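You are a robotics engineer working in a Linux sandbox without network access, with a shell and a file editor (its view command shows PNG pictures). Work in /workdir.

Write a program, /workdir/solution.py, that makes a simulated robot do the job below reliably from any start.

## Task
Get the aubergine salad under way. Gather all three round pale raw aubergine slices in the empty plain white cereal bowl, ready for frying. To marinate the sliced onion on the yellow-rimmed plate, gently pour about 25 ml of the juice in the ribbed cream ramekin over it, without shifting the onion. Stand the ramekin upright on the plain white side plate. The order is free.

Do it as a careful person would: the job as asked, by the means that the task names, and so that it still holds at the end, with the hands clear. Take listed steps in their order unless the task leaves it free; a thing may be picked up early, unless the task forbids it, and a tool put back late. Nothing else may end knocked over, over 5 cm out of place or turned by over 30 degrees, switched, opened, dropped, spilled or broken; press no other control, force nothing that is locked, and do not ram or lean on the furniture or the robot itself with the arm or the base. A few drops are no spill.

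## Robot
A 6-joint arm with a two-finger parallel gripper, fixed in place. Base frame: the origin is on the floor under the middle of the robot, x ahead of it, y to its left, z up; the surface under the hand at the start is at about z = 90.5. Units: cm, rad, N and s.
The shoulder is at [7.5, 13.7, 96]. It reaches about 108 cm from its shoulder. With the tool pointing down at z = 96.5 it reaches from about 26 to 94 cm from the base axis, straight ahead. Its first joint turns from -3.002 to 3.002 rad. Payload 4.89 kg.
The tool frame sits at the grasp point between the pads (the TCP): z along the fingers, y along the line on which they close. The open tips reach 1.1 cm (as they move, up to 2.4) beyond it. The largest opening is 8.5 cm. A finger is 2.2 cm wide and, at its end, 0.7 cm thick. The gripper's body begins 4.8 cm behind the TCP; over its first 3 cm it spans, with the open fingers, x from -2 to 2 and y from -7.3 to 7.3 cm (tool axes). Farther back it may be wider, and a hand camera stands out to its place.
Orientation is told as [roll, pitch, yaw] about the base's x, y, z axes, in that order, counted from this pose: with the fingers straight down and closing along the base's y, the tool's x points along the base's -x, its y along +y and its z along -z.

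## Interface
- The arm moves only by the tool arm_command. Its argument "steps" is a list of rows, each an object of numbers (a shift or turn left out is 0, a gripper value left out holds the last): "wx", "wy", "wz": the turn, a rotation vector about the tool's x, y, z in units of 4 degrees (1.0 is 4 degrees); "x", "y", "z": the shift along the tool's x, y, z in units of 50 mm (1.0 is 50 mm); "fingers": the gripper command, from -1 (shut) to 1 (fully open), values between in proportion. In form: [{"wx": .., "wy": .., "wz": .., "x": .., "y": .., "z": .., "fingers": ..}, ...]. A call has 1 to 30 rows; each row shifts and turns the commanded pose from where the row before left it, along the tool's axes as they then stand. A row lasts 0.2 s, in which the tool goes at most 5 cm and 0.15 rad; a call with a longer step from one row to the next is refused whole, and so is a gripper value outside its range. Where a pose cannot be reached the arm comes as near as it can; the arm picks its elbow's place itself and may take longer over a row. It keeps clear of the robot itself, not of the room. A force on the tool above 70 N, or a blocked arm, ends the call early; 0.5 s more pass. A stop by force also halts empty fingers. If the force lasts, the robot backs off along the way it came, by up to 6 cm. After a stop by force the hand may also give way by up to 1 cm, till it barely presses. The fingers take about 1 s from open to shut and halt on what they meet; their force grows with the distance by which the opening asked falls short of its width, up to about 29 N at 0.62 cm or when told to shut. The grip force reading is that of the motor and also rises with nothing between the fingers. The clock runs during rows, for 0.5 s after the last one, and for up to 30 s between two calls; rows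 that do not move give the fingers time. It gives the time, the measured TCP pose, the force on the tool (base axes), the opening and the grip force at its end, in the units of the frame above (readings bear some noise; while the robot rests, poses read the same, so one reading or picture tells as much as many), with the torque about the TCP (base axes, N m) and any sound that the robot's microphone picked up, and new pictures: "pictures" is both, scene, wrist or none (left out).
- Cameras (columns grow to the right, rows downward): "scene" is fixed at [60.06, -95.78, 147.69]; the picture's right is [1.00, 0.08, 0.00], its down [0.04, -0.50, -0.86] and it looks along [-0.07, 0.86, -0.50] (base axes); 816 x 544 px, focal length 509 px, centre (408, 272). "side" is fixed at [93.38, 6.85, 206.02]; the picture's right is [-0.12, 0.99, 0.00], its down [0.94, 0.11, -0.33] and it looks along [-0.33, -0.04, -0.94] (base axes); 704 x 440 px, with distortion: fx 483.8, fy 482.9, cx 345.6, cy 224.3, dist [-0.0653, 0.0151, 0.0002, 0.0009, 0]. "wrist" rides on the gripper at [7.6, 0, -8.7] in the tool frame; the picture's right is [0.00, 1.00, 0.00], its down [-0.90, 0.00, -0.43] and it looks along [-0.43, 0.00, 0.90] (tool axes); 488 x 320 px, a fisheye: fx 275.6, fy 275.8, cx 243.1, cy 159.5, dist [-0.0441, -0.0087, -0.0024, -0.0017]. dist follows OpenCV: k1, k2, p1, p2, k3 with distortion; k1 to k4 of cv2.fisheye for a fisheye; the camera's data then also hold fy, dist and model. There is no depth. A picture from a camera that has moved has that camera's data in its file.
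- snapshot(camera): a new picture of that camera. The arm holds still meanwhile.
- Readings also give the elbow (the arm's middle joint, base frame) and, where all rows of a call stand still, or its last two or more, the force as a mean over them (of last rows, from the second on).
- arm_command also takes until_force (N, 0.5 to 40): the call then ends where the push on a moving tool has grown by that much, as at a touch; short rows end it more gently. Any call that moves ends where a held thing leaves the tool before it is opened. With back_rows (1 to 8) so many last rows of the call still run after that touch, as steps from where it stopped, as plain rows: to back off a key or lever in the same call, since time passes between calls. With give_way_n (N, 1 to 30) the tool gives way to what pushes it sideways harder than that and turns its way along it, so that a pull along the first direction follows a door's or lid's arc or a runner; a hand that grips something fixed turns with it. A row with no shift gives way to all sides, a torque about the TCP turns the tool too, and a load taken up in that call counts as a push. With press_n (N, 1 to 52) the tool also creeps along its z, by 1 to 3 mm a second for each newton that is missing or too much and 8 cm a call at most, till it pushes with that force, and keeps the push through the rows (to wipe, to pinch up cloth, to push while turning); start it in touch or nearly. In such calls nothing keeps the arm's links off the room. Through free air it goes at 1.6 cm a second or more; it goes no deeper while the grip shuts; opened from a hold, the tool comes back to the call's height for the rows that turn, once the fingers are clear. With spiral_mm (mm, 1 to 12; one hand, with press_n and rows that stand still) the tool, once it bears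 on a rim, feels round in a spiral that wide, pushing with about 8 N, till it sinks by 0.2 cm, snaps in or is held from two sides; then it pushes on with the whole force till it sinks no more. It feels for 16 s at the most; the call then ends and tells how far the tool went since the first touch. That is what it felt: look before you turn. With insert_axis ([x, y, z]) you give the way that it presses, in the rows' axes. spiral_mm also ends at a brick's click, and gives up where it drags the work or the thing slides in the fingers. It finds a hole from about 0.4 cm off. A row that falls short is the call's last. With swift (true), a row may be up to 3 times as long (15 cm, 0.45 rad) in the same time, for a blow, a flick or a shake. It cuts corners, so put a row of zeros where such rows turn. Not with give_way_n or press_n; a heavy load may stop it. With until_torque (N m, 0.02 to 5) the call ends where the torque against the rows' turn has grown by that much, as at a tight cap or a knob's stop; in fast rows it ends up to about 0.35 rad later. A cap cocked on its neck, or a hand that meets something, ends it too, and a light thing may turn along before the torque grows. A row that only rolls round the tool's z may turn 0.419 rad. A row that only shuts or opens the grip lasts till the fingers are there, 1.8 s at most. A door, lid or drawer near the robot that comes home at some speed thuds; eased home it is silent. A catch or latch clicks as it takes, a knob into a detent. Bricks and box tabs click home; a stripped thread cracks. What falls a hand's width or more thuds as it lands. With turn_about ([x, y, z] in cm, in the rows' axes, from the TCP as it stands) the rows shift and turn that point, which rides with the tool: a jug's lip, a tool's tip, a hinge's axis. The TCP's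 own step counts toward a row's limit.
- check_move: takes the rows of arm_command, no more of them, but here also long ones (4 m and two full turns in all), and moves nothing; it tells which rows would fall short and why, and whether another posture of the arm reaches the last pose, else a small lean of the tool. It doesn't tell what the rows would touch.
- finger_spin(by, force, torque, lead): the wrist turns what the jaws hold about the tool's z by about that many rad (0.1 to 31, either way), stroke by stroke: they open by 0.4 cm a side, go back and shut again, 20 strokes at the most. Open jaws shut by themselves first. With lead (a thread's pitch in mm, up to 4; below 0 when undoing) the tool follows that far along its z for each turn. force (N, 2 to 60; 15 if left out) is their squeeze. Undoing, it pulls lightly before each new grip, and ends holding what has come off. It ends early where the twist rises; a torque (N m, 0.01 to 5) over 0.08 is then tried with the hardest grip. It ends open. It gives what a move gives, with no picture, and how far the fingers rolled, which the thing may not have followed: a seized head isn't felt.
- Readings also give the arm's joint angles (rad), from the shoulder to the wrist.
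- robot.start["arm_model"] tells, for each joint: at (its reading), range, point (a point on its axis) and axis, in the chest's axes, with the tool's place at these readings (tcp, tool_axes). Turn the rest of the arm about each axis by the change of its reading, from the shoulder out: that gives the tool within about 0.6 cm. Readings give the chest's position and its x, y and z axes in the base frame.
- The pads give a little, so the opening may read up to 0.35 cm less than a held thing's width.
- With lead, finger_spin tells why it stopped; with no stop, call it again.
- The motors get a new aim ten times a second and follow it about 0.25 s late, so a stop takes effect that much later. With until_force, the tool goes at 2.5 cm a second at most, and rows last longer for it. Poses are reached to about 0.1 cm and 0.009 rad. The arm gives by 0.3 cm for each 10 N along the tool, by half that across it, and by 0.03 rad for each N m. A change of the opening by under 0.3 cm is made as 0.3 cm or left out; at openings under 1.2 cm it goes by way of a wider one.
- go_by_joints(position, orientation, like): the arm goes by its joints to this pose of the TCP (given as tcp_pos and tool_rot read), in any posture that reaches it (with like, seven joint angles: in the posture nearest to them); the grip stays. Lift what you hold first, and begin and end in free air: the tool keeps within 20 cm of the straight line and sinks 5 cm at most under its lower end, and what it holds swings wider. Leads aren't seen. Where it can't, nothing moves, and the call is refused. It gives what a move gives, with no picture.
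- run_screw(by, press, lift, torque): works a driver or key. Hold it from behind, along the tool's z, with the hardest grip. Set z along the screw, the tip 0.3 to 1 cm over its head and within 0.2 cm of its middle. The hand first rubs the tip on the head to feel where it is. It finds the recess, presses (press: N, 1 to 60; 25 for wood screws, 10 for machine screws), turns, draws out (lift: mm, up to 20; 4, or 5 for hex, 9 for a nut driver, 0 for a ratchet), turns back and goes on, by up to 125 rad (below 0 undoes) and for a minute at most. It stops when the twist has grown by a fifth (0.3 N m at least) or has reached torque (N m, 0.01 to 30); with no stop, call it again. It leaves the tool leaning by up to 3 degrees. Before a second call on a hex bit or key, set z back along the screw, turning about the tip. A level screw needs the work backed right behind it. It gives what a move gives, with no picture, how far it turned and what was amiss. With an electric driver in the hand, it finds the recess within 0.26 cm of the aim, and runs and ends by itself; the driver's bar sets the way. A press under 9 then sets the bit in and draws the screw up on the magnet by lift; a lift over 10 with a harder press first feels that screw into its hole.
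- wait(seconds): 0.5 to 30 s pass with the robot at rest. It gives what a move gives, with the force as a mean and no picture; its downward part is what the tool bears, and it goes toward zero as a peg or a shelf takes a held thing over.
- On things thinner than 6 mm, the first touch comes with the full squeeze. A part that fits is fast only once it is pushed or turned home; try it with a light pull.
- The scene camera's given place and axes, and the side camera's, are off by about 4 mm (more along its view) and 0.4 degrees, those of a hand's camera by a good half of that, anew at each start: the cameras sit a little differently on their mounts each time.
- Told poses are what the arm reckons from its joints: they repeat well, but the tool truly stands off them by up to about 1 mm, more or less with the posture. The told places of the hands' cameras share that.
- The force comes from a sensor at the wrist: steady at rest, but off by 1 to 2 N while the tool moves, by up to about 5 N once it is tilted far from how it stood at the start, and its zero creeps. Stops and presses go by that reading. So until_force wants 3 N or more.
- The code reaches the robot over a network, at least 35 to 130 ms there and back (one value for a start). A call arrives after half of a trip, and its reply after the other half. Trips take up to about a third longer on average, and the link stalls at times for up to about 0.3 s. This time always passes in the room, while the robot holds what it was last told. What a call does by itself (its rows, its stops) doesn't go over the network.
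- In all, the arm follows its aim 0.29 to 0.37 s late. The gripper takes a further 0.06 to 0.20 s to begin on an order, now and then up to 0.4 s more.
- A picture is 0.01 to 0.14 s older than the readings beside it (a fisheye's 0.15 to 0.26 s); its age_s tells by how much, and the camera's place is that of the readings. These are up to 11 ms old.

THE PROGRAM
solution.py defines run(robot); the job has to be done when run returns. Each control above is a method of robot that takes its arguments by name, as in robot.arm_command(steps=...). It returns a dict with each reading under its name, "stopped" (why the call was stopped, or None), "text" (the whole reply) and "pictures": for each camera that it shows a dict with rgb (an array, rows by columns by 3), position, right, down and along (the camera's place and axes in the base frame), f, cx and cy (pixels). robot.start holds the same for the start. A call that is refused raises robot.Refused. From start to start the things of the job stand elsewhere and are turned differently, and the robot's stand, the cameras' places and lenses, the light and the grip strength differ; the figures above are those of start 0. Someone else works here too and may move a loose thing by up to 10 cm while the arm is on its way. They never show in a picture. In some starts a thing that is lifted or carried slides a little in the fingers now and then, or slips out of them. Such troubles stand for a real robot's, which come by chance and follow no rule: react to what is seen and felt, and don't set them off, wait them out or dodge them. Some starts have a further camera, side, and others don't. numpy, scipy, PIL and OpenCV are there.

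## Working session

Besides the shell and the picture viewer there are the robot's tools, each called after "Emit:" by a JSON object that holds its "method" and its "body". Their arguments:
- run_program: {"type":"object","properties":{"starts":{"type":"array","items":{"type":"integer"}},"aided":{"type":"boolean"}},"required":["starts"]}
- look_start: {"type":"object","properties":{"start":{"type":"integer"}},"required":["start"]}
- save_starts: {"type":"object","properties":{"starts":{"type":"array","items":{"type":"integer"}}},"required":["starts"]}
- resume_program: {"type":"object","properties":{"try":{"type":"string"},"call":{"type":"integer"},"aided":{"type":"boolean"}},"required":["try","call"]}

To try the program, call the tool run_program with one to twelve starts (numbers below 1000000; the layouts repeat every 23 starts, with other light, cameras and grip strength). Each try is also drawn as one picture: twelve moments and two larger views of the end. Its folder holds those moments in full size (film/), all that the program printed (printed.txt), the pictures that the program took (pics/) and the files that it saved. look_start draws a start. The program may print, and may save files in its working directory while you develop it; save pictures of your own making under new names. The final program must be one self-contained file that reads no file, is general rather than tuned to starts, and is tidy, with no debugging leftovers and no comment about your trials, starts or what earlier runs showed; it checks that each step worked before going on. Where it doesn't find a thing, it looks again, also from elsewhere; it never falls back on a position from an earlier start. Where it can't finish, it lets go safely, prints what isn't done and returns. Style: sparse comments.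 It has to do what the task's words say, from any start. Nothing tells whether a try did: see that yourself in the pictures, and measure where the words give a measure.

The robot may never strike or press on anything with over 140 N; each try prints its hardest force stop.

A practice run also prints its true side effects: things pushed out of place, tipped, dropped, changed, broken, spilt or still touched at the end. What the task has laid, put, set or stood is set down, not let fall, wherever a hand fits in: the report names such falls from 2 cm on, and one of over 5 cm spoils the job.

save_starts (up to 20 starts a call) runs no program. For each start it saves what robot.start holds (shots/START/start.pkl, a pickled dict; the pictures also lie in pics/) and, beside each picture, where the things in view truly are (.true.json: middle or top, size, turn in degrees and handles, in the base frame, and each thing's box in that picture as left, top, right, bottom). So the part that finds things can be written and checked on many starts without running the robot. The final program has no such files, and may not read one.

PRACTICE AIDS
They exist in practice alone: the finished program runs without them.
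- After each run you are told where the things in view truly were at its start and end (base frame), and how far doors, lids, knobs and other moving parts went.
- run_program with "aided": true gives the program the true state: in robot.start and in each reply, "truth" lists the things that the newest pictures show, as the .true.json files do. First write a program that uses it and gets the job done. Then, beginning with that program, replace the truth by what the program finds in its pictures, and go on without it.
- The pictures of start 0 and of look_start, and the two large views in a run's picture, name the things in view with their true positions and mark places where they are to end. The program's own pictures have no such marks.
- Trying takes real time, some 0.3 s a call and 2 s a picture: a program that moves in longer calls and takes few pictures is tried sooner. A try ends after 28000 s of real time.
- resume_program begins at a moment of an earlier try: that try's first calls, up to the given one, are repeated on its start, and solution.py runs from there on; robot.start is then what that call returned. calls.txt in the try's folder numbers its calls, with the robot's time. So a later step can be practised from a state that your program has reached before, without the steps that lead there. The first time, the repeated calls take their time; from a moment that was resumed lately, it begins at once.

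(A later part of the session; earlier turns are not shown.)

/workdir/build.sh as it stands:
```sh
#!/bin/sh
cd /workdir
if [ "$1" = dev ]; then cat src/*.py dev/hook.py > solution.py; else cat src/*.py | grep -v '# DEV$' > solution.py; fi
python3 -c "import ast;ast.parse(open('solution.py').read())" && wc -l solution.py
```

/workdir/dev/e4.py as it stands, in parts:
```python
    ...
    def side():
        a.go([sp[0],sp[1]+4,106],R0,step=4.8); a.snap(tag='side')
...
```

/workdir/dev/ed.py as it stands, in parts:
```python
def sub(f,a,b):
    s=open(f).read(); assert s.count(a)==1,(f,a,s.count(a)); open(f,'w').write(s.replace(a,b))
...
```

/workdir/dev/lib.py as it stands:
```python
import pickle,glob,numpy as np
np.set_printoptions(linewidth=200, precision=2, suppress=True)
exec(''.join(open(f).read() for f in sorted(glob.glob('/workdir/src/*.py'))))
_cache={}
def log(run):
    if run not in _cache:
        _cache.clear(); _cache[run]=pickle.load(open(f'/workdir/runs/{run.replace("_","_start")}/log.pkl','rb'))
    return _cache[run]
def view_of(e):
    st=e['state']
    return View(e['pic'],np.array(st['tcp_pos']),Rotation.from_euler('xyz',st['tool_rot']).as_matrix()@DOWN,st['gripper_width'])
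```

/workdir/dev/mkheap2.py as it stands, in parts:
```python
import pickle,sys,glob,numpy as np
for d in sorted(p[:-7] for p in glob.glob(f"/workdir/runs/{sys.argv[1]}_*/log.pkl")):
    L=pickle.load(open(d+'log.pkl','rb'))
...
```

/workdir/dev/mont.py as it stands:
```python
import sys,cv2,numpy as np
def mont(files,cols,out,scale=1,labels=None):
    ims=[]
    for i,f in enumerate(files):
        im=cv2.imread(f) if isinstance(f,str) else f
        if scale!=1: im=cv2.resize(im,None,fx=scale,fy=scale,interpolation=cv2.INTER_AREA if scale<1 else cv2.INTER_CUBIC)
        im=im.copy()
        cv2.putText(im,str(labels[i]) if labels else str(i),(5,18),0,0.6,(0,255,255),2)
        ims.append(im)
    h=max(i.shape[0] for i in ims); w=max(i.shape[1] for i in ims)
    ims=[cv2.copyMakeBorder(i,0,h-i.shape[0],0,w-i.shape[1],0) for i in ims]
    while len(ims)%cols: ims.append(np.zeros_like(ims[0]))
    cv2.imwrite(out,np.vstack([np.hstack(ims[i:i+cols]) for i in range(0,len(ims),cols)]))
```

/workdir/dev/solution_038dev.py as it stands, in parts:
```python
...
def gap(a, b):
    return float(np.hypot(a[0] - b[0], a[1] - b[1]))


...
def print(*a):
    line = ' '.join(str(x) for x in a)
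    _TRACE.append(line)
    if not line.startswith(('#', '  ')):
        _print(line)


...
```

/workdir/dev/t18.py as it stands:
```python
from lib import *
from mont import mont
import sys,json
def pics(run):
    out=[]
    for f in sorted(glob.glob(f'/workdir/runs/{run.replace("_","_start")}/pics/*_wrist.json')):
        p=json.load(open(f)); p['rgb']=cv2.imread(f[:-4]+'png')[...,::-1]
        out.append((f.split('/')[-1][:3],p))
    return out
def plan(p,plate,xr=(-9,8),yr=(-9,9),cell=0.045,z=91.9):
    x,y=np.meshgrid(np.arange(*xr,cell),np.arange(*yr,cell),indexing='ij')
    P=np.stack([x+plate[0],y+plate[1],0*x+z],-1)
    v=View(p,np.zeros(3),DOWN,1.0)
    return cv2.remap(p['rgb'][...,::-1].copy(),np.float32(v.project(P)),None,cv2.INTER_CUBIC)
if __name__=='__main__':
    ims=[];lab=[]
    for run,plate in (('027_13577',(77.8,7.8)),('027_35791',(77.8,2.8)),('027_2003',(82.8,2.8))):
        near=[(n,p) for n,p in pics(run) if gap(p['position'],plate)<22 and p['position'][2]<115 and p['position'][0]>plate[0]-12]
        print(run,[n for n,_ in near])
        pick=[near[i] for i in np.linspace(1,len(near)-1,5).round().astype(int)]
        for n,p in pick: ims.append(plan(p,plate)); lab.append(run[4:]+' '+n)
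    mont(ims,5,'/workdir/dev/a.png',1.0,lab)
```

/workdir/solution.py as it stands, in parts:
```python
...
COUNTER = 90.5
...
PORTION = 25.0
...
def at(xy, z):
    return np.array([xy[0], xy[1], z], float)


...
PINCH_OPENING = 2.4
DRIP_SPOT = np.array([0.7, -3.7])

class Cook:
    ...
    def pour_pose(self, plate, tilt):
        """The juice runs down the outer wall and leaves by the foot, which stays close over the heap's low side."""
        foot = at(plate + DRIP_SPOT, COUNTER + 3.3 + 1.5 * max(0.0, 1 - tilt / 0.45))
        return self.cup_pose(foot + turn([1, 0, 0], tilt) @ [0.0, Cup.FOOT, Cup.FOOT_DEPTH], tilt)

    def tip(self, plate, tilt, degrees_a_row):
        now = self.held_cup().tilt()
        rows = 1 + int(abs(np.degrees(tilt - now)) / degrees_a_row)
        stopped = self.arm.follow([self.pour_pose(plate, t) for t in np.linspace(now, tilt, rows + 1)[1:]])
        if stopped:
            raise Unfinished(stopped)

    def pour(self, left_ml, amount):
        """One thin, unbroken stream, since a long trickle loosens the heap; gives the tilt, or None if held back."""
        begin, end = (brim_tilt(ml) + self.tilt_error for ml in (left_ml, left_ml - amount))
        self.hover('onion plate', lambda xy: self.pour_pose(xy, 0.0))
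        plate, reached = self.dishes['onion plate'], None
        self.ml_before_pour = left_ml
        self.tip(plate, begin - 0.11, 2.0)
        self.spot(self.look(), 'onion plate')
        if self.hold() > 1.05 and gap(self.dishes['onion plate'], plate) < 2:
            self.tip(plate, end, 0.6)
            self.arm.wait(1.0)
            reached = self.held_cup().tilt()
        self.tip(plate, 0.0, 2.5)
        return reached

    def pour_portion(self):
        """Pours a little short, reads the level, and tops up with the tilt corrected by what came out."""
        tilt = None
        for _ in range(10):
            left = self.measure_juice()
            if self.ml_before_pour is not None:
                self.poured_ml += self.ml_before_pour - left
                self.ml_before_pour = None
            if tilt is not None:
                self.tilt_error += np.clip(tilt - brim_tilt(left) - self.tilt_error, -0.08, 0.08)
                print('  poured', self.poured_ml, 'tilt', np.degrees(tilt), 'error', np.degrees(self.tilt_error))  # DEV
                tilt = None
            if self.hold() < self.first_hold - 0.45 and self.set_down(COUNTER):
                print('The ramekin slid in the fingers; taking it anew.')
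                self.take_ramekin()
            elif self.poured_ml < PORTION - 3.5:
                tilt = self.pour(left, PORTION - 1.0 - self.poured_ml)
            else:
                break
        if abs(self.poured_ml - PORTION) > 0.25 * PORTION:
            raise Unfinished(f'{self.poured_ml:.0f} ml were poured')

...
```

```bash
cd /workdir; cat dev/ed.py; python3 - <<'EOF'
import sys; sys.path.insert(0,'dev')
from ed import *
sub(F,'''DRIP_SPOT = np.array([0.7, -3.7])''','''DRIP_SPOT, DRIP_HEIGHT = np.array([0.7, -3.7]), COUNTER + 5.8''')
sub(F,'''which stays close over the heap's low side."""
        foot = at(plate + DRIP_SPOT, COUNTER + 3.3 + 1.5 * max(0.0, 1 - tilt / 0.45))''','''which stays over the heap's low side."""
        foot = at(plate + DRIP_SPOT, DRIP_HEIGHT)''')
sub(F,'self.tip(plate, end, 0.6)','self.tip(plate, end, 0.45)')
sub(F,'''elif self.poured_ml < PORTION - 3.5:
                tilt = self.pour(left, PORTION - 1.0 - self.poured_ml)''','''elif self.poured_ml < PORTION - 4.2:
                tilt = self.pour(left, PORTION - 1.4 - self.poured_ml)''')
EOF
./build.sh; diff solution.py dev/solution_039.py; python3 -m py_compile solution.py; cp solution.py dev/solution_051.py
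```

```text
def sub(f,a,b):
    s=open(f).read(); assert s.count(a)==1,(f,a,s.count(a)); open(f,'w').write(s.replace(a,b))
def between(f,a,b,new):
    s=open(f).read(); i=s.index(a); j=s.index(b,i); open(f,'w').write(s[:i]+new+s[j:])
H,B,C,D,E,F=('/workdir/src/%s.py'%n for n in('a_head','b_view','c_find','d_cup','e_arm','f_job'))
1022 solution.py
566c566
< DRIP_SPOT, DRIP_HEIGHT = np.array([0.7, -3.7]), COUNTER + 5.8
---
> DRIP_SPOT = np.array([0.7, -3.7])
922,923c922,923
<         """The juice runs down the outer wall and leaves by the foot, which stays over the heap's low side."""
<         foot = at(plate + DRIP_SPOT, DRIP_HEIGHT)
---
>         """The juice runs down the outer wall and leaves by the foot, which stays close over the heap's low side."""
>         foot = at(plate + DRIP_SPOT, COUNTER + 3.3 + 1.5 * max(0.0, 1 - tilt / 0.45))
942c942
<             self.tip(plate, end, 0.45)
---
>             self.tip(plate, end, 0.6)
962,963c962,963
<             elif self.poured_ml < PORTION - 4.2:
<                 tilt = self.pour(left, PORTION - 1.4 - self.poured_ml)
---
>             elif self.poured_ml < PORTION - 3.5:
>                 tilt = self.pour(left, PORTION - 1.0 - self.poured_ml)
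```

Emit:
{"method": "run_program", "body": {"starts": [87,88,89,90,91,92,93,94,95,96,97,98]}}

```text
start 87: the program ran to its end; ended at 271 s after 171 calls; force stops 0; side effects: none; picture: runs/051_start87/film.png
truly, at the start (base frame, cm): raw aubergine slice middle [69.4, 20.3, 90.8], turned -78.0 degrees; cereal bowl middle [60.8, 47.5, 93.9], turned -40.0 degrees; raw aubergine slice middle [62.9, -12.2, 90.8], turned 54.0 degrees; raw aubergine slice middle [49.7, 9.6, 90.8], turned 130.0 degrees; ramekin middle [52.5, -6.0, 92.8], turned -79.0 degrees; yellow-rimmed plate middle [87.8, -2.2, 91.8], turned -90.0 degrees; side plate middle [58.2, -30.1, 91.5], turned -16.0 degrees
truly, at the end (base frame, cm): raw aubergine slice middle [60.9, 47.3, 92.1], turned -79.0 degrees; cereal bowl middle [60.8, 47.5, 93.9], turned -40.0 degrees; raw aubergine slice middle [61.0, 47.6, 91.6], turned 52.0 degrees; raw aubergine slice middle [60.9, 47.5, 92.7], turned 128.0 degrees; ramekin middle [58.2, -30.0, 93.4], turned -75.0 degrees; yellow-rimmed plate middle [87.8, -2.2, 91.8], turned -90.0 degrees; side plate middle [58.2, -30.1, 91.5], turned -16.0 degrees
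truly, parts that move: top drawer slides from 0 (shut) to 475 (open) mm: 0 at the start, 0 to 0 on the way, 0 at the end; second drawer slides from 0 (shut) to 475 (open) mm: 0 at the start, 0 to 0 on the way, 0 at the end
3 slices laid in the bowl, 24.5 ml of juice poured.

start 88: the program ran to its end; ended at 319 s after 203 calls; force stops 0; side effects: none; picture: runs/051_start88/film.png
truly, at the start (base frame, cm): raw aubergine slice middle [59.8, 11.9, 90.8], turned 7.0 degrees; cereal bowl middle [53.2, 42.7, 93.9], turned 79.0 degrees; raw aubergine slice middle [62.2, 22.1, 90.8], turned -174.0 degrees; raw aubergine slice middle [38.9, 40.8, 90.8], turned 0.0 degrees; ramekin middle [45.2, 11.5, 92.8], turned 90.0 degrees; yellow-rimmed plate middle [77.8, 7.8, 91.8], turned -90.0 degrees; side plate middle [49.6, -26.6, 91.5], turned 104.0 degrees
truly, at the end (base frame, cm): raw aubergine slice middle [53.7, 42.7, 91.6], turned 5.0 degrees; cereal bowl middle [53.2, 42.7, 93.9], turned 79.0 degrees; raw aubergine slice middle [53.7, 42.6, 92.7], turned -177.0 degrees; raw aubergine slice middle [53.6, 42.6, 92.1], turned 1.0 degrees; ramekin middle [49.6, -26.5, 93.4], turned 92.0 degrees; yellow-rimmed plate middle [77.8, 7.8, 91.8], turned -90.0 degrees; side plate middle [49.6, -26.6, 91.5], turned 104.0 degrees; tongs middle [78.6, -27.6, 92.0], turned -2.0 degrees; teaspoon middle [75.0, -21.5, 91.2], turned 3.0 degrees
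truly, parts that move: top drawer slides from 0 (shut) to 475 (open) mm: 0 at the start, 0 to 0 on the way, 0 at the end
A slice: it is not where it was; looking again.
The ramekin: it slipped out of the fingers; looking again.
3 slices laid in the bowl, 25.7 ml of juice poured.

start 89: the program ran to its end; ended at 299 s after 181 calls; force stops 0; side effects: none; picture: runs/051_start89/film.png
truly, at the start (base frame, cm): raw aubergine slice middle [40.1, 33.0, 90.8], turned -58.0 degrees; cereal bowl middle [46.7, 60.3, 93.9], turned -162.0 degrees; raw aubergine slice middle [46.8, 11.5, 90.8], turned 156.0 degrees; raw aubergine slice middle [61.4, 17.9, 90.8], turned -13.0 degrees; ramekin middle [43.7, 1.0, 92.8], turned -75.0 degrees; yellow-rimmed plate middle [77.8, 2.8, 91.8], turned -90.0 degrees; side plate middle [46.5, -22.8, 91.5], turned -118.0 degrees; green chilli slice middle [70.8, 0.3, 91.7], turned -109.0 degrees; onion heart middle [72.2, 0.1, 92.0], turned -48.0 degrees; inner onion layer middle [72.5, 0.1, 92.0], turned -48.0 degrees; middle onion layer middle [72.7, 0.1, 91.9], turned -48.0 degrees; outer onion layer middle [73.6, -2.1, 91.5], turned 126.0 degrees
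truly, at the end (base frame, cm): raw aubergine slice middle [47.0, 60.5, 91.6], turned -51.0 degrees; cereal bowl middle [46.7, 60.3, 93.9], turned -162.0 degrees; raw aubergine slice middle [46.9, 60.4, 92.7], turned 155.0 degrees; raw aubergine slice middle [46.7, 60.5, 92.1], turned -15.0 degrees; ramekin middle [46.6, -22.7, 93.4], turned -72.0 degrees; yellow-rimmed plate middle [77.8, 2.8, 91.8], turned -90.0 degrees; side plate middle [46.5, -22.8, 91.5], turned -118.0 degrees; teaspoon middle [75.0, -26.5, 91.2], turned 3.0 degrees; tongs middle [78.6, -32.6, 92.0], turned -2.0 degrees
truly, parts that move: top drawer slides from 0 (shut) to 475 (open) mm: 0 at the start, 0 to 0 on the way, 0 at the end
A slice: it is not where it was; looking again.
3 slices laid in the bowl, 23.0 ml of juice poured.

start 90: the program ran to its end; ended at 281 s after 165 calls; force stops 0; side effects: none; picture: runs/051_start90/film.png
truly, at the start (base frame, cm): raw aubergine slice middle [56.2, 27.3, 90.8], turned -165.0 degrees; cereal bowl middle [59.9, 49.3, 93.9], turned -176.0 degrees; raw aubergine slice middle [61.2, 11.7, 90.8], turned -149.0 degrees; raw aubergine slice middle [60.5, 36.2, 90.8], turned 90.0 degrees; ramekin middle [46.4, 9.4, 92.8], turned -54.0 degrees; yellow-rimmed plate middle [82.8, 2.8, 91.8], turned -90.0 degrees; side plate middle [54.8, -26.5, 91.5], turned 115.0 degrees
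truly, at the end (base frame, cm): raw aubergine slice middle [59.9, 49.1, 92.7], turned -168.0 degrees; cereal bowl middle [59.9, 49.3, 93.9], turned -176.0 degrees; raw aubergine slice middle [59.9, 49.3, 91.6], turned -151.0 degrees; raw aubergine slice middle [59.9, 49.2, 92.1], turned 89.0 degrees; ramekin middle [54.8, -26.4, 93.4], turned -53.0 degrees; yellow-rimmed plate middle [82.8, 2.8, 91.8], turned -90.0 degrees; side plate middle [54.8, -26.5, 91.5], turned 115.0 degrees
3 slices laid in the bowl, 25.8 ml of juice poured.

start 91: the program ran to its end; ended at 277 s after 163 calls; force stops 0; side effects: none; picture: runs/051_start91/film.png
truly, at the start (base frame, cm): raw aubergine slice middle [57.0, 18.8, 90.8], turned 157.0 degrees; cereal bowl middle [48.6, 42.3, 93.9], turned -77.0 degrees; raw aubergine slice middle [47.2, 5.0, 90.8], turned 91.0 degrees; raw aubergine slice middle [47.9, 12.8, 90.8], turned 126.0 degrees; ramekin middle [49.8, -5.7, 92.8], turned 40.0 degrees; yellow-rimmed plate middle [77.8, -2.2, 91.8], turned -90.0 degrees; side plate middle [52.0, -42.9, 91.5], turned 6.0 degrees
truly, at the end (base frame, cm): raw aubergine slice middle [48.4, 42.4, 92.1], turned 155.0 degrees; cereal bowl middle [48.6, 42.3, 93.9], turned -77.0 degrees; raw aubergine slice middle [48.5, 42.2, 91.6], turned 90.0 degrees; raw aubergine slice middle [48.5, 42.4, 92.7], turned 124.0 degrees; ramekin middle [52.0, -42.8, 93.4], turned 38.0 degrees; yellow-rimmed plate middle [77.8, -2.2, 91.8], turned -90.0 degrees; side plate middle [52.0, -42.9, 91.5], turned 6.0 degrees; teaspoon middle [75.0, -31.5, 91.2], turned 3.0 degrees; tongs middle [78.6, -37.6, 92.0], turned -2.0 degrees; outer onion layer middle [73.6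, -7.1, 91.5], turned 126.0 degrees
truly, parts that move: top drawer slides from 0 (shut) to 475 (open) mm: 0 at the start, 0 to 0 on the way, 0 at the end; second drawer slides from 0 (shut) to 475 (open) mm: 0 at the start, 0 to 0 on the way, 0 at the end
3 slices laid in the bowl, 24.0 ml of juice poured.

start 92: the program ran to its end; ended at 286 s after 178 calls; force stops 0; side effects: none; picture: runs/051_start92/film.png
truly, at the start (base frame, cm): raw aubergine slice middle [46.2, 21.0, 90.8], turned 56.0 degrees; cereal bowl middle [52.8, 42.7, 93.9], turned -66.0 degrees; raw aubergine slice middle [64.9, 11.7, 90.8], turned -143.0 degrees; raw aubergine slice middle [46.7, 6.7, 90.8], turned -112.0 degrees; ramekin middle [58.5, 21.8, 92.8], turned 179.0 degrees; yellow-rimmed plate middle [82.8, 2.8, 91.8], turned -90.0 degrees; side plate middle [54.1, -40.0, 91.5], turned 138.0 degrees
truly, at the end (base frame, cm): raw aubergine slice middle [52.7, 42.5, 91.6], turned 55.0 degrees; cereal bowl middle [52.8, 42.7, 93.9], turned -66.0 degrees; raw aubergine slice middle [52.7, 42.5, 92.1], turned -144.0 degrees; raw aubergine slice middle [52.8, 42.6, 92.7], turned -114.0 degrees; ramekin middle [54.0, -40.1, 93.4], turned 179.0 degrees; yellow-rimmed plate middle [82.8, 2.8, 91.8], turned -90.0 degrees; side plate middle [54.1, -40.0, 91.5], turned 138.0 degrees
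truly, parts that move: top drawer slides from 0 (shut) to 475 (open) mm: 0 at the start, 0 to 0 on the way, 0 at the end
3 slices laid in the bowl, 22.6 ml of juice poured.

start 93: the program ran to its end; ended at 313 s after 198 calls; force stops 0; side effects: none; picture: runs/051_start93/film.png
truly, at the start (base frame, cm): raw aubergine slice middle [54.2, 20.2, 90.8], turned -61.0 degrees; cereal bowl middle [62.0, 41.8, 93.9], turned -75.0 degrees; raw aubergine slice middle [43.9, 29.5, 90.8], turned 87.0 degrees; raw aubergine slice middle [39.6, 15.6, 90.8], turned 34.0 degrees; ramekin middle [43.1, 4.1, 92.8], turned 27.0 degrees; yellow-rimmed plate middle [77.8, 2.8, 91.8], turned -90.0 degrees; side plate middle [49.7, -24.1, 91.5], turned 100.0 degrees
truly, at the end (base frame, cm): raw aubergine slice middle [64.3, 35.6, 92.1], turned -63.0 degrees; cereal bowl middle [64.2, 35.7, 93.9], turned -77.0 degrees; raw aubergine slice middle [64.2, 35.6, 92.7], turned 85.0 degrees; raw aubergine slice middle [64.2, 35.7, 91.6], turned 34.0 degrees; ramekin middle [49.6, -24.0, 93.4], turned 34.0 degrees; yellow-rimmed plate middle [77.8, 2.8, 91.8], turned -90.0 degrees; side plate middle [49.7, -24.1, 91.5], turned 100.0 degrees; teaspoon middle [75.0, -26.5, 91.2], turned 3.0 degrees; tongs middle [78.7, -32.6, 92.0], turned -2.0 degrees
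3 slices laid in the bowl, 22.5 ml of juice poured.

start 94: the program ran to its end; ended at 318 s after 217 calls; force stops 0; side effects: none; picture: runs/051_start94/film.png
truly, at the start (base frame, cm): raw aubergine slice middle [47.7, 7.6, 90.8], turned 119.0 degrees; cereal bowl middle [48.1, 57.0, 93.9], turned 175.0 degrees; raw aubergine slice middle [55.8, 11.5, 90.8], turned -129.0 degrees; raw aubergine slice middle [44.9, 32.0, 90.8], turned -30.0 degrees; ramekin middle [63.3, -6.8, 92.8], turned -105.0 degrees; yellow-rimmed plate middle [82.8, 2.8, 91.8], turned -90.0 degrees; side plate middle [53.8, -28.6, 91.5], turned 113.0 degrees
truly, at the end (base frame, cm): raw aubergine slice middle [47.8, 56.9, 91.6], turned 117.0 degrees; cereal bowl middle [48.1, 57.0, 93.9], turned 175.0 degrees; raw aubergine slice middle [48.1, 57.0, 92.7], turned -131.0 degrees; raw aubergine slice middle [48.0, 56.8, 92.1], turned -32.0 degrees; ramekin middle [53.9, -28.6, 93.4], turned -105.0 degrees; yellow-rimmed plate middle [82.8, 2.8, 91.8], turned -90.0 degrees; side plate middle [53.8, -28.6, 91.5], turned 113.0 degrees
truly, parts that move: top drawer slides from 0 (shut) to 475 (open) mm: 0 at the start, 0 to 0 on the way, 0 at the end; second drawer slides from 0 (shut) to 475 (open) mm: 0 at the start, 0 to 0 on the way, 0 at the end
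3 slices laid in the bowl, 21.9 ml of juice poured.

start 95: the program ran to its end; ended at 290 s after 178 calls; force stops 0; side effects: none; picture: runs/051_start95/film.png
truly, at the start (base frame, cm): raw aubergine slice middle [39.6, 28.0, 90.8], turned 49.0 degrees; cereal bowl middle [57.9, 41.4, 93.9], turned -72.0 degrees; raw aubergine slice middle [58.1, 4.4, 90.8], turned 160.0 degrees; raw aubergine slice middle [42.8, 16.9, 90.8], turned 164.0 degrees; ramekin middle [45.0, 0.4, 92.8], turned 151.0 degrees; yellow-rimmed plate middle [77.8, 2.8, 91.8], turned -90.0 degrees; side plate middle [49.2, -35.6, 91.5], turned 8.0 degrees; onion heart middle [72.2, 0.1, 92.0], turned -48.0 degrees; inner onion layer middle [72.5, 0.1, 92.0], turned -48.0 degrees; middle onion layer middle [72.7, 0.1, 91.9], turned -48.0 degrees; outer onion layer middle [73.0, 0.2, 91.9], turned -48.0 degrees; outer onion layer middle [73.1, 3.9, 92.0], turned 100.0 degrees; outer onion layer middle [72.9, 5.2, 91.4], turned 145.0 degrees; inner onion layer middle [75.5, -1.3, 92.1], turned 41.0 degrees; middle onion layer middle [75.4, -1.0, 92.1], turned 41.0 degrees; outer onion layer middle [75.4, -0.7, 92.1], turned 41.0 degrees
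truly, at the end (base frame, cm): raw aubergine slice middle [58.1, 41.4, 91.6], turned 51.0 degrees; cereal bowl middle [57.9, 41.4, 93.9], turned -72.0 degrees; raw aubergine slice middle [58.0, 41.2, 92.7], turned 158.0 degrees; raw aubergine slice middle [58.0, 41.2, 92.1], turned 160.0 degrees; ramekin middle [49.2, -35.6, 93.4], turned 154.0 degrees; yellow-rimmed plate middle [77.8, 2.8, 91.8], turned -90.0 degrees; side plate middle [49.2, -35.6, 91.5], turned 8.0 degrees; teaspoon middle [75.0, -26.5, 91.2], turned 3.0 degrees; tongs middle [78.7, -32.6, 92.0], turned -2.0 degrees
truly, parts that move: top drawer slides from 0 (shut) to 475 (open) mm: 0 at the start, 0 to 0 on the way, 0 at the end
A slice: it is not where it was; looking again.
3 slices laid in the bowl, 24.4 ml of juice poured.

start 96: the program ran to its end; ended at 265 s after 165 calls; force stops 0; side effects: none; picture: runs/051_start96/film.png
truly, at the start (base frame, cm): raw aubergine slice middle [60.6, 12.9, 90.8], turned -79.0 degrees; cereal bowl middle [58.7, 35.8, 93.9], turned 4.0 degrees; raw aubergine slice middle [44.4, 6.0, 90.8], turned 2.0 degrees; raw aubergine slice middle [62.5, 21.8, 90.8], turned 124.0 degrees; ramekin middle [55.4, 2.2, 92.8], turned -38.0 degrees; yellow-rimmed plate middle [82.8, 2.8, 91.8], turned -90.0 degrees; side plate middle [49.8, -33.0, 91.5], turned -94.0 degrees
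truly, at the end (base frame, cm): raw aubergine slice middle [58.7, 35.7, 92.1], turned -81.0 degrees; cereal bowl middle [58.7, 35.8, 93.9], turned 4.0 degrees; raw aubergine slice middle [58.6, 35.8, 92.7], turned 1.0 degrees; raw aubergine slice middle [58.7, 35.6, 91.6], turned 123.0 degrees; ramekin middle [49.8, -33.0, 93.4], turned -36.0 degrees; yellow-rimmed plate middle [82.8, 2.8, 91.8], turned -90.0 degrees; side plate middle [49.8, -33.0, 91.5], turned -94.0 degrees
3 slices laid in the bowl, 25.0 ml of juice poured.

start 97: the program ran to its end; ended at 260 s after 163 calls; force stops 0; side effects: none; picture: runs/051_start97/film.png
truly, at the start (base frame, cm): raw aubergine slice middle [62.9, 24.1, 90.8], turned -105.0 degrees; cereal bowl middle [55.7, 46.8, 93.9], turned -86.0 degrees; raw aubergine slice middle [51.5, 28.6, 90.8], turned 65.0 degrees; raw aubergine slice middle [51.3, 13.1, 90.8], turned -41.0 degrees; ramekin middle [57.3, -0.1, 92.8], turned 116.0 degrees; yellow-rimmed plate middle [82.8, 2.8, 91.8], turned -90.0 degrees; side plate middle [52.8, -36.8, 91.5], turned -74.0 degrees
truly, at the end (base frame, cm): raw aubergine slice middle [55.7, 46.9, 92.7], turned -107.0 degrees; cereal bowl middle [55.7, 46.8, 93.9], turned -86.0 degrees; raw aubergine slice middle [55.6, 46.9, 92.1], turned 62.0 degrees; raw aubergine slice middle [55.8, 46.8, 91.6], turned -43.0 degrees; ramekin middle [52.8, -36.7, 93.4], turned 115.0 degrees; yellow-rimmed plate middle [82.8, 2.8, 91.8], turned -90.0 degrees; side plate middle [52.8, -36.8, 91.5], turned -74.0 degrees
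3 slices laid in the bowl, 22.4 ml of juice poured.

start 98: the program ran to its end; ended at 272 s after 177 calls; force stops 0; side effects: none; picture: runs/051_start98/film.png
truly, at the start (base frame, cm): raw aubergine slice middle [60.1, 22.4, 90.8], turned 72.0 degrees; cereal bowl middle [52.6, 43.8, 93.9], turned 160.0 degrees; raw aubergine slice middle [67.4, 23.3, 90.8], turned -2.0 degrees; raw aubergine slice middle [45.5, 23.0, 90.8], turned -70.0 degrees; ramekin middle [58.5, 0.2, 92.8], turned 2.0 degrees; yellow-rimmed plate middle [82.8, -2.2, 91.8], turned -90.0 degrees; side plate middle [55.7, -20.6, 91.5], turned -88.0 degrees; green chilli slice middle [75.8, -4.6, 91.7], turned -109.0 degrees; onion sliver middle [77.0, -2.0, 91.7], turned 69.0 degrees; onion heart middle [77.2, -4.9, 92.0], turned -48.0 degrees; middle onion layer middle [76.8, -3.4, 91.6], turned -35.0 degrees; inner onion layer middle [77.5, -4.9, 92.0], turned -48.0 degrees; outer onion layer middle [78.1, -1.1, 92.0], turned 100.0 degrees; outer onion layer middle [77.0, -3.3, 91.5], turned -35.0 degrees; middle onion layer middle [78.3, -1.1, 92.0], turned 100.0 degrees; middle onion layer middle [77.7, -4.9, 91.9], turned -48.0 degrees
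truly, at the end (base frame, cm): raw aubergine slice middle [52.8, 43.9, 91.6], turned 72.0 degrees; cereal bowl middle [52.6, 43.8, 93.9], turned 160.0 degrees; raw aubergine slice middle [52.8, 43.7, 92.7], turned -4.0 degrees; raw aubergine slice middle [52.4, 43.6, 92.1], turned -73.0 degrees; ramekin middle [55.7, -20.7, 93.4], turned 2.0 degrees; yellow-rimmed plate middle [82.8, -2.2, 91.8], turned -90.0 degrees; side plate middle [55.7, -20.6, 91.5], turned -88.0 degrees
3 slices laid in the bowl, 24.7 ml of juice poured.
```

View /workdir/runs/051_start88/film.png

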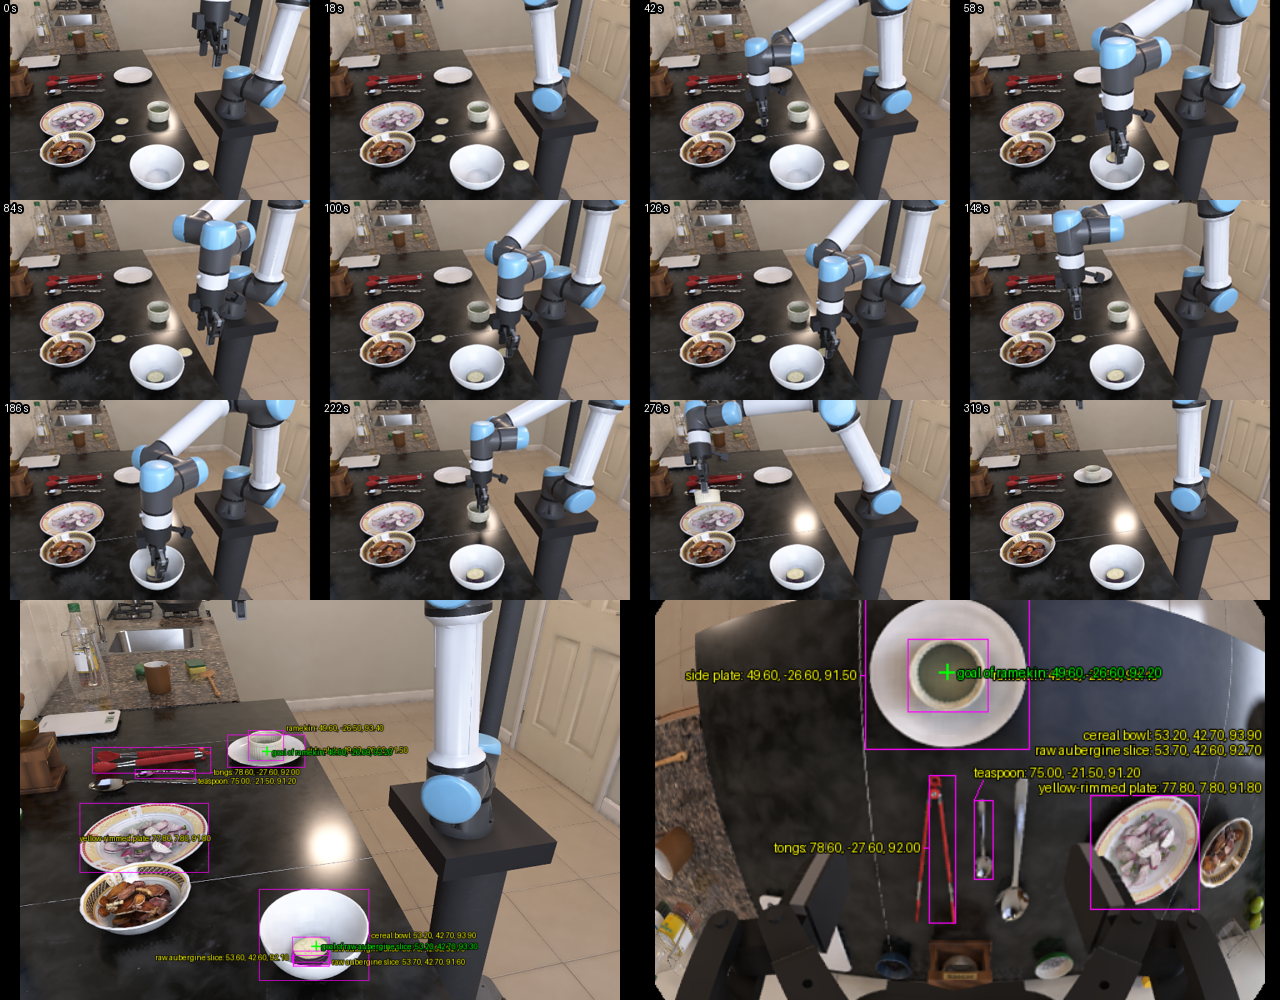

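```bash
cd /workdir/dev; cat > t35.py <<'EOF'
from t18 import *
import re
ims=[];lab=[]
for d in sorted(glob.glob(f'/workdir/runs/{sys.argv[1]}_*/')):
    run=d.split('/')[-2].replace('start','')
    P=pics(run)
    plates=[np.array([x,y]) for x in (77.8,82.8,87.8) for y in (-2.2,2.8,7.8)]
    tilted=[p for n,p in P if abs(p['right'][2])>0.3]
    plate=min(plates,key=lambda q:gap(q+[-7,0],np.array(tilted[0]['position'])+[0,5.0,0]))
    f=sorted(glob.glob(d+'film/*.png'))
    ims.append(cv2.imread(f[-1])); lab.append(run)
print(ims[0].shape)
EOF
python3 t35.py 051; ls ../runs/051_start88 ../runs/051_start88/film
```

```text
(400, 640, 3)
../runs/051_start88:
calls.txt
film
film.png
pics
printed.txt
solution.py

../runs/051_start88/film:
00_0s.png
01_18s.png
02_42s.png
03_58s.png
04_84s.png
05_100s.png
06_126s.png
07_148s.png
08_186s.png
09_222s.png
10_276s.png
11_319s.png
```

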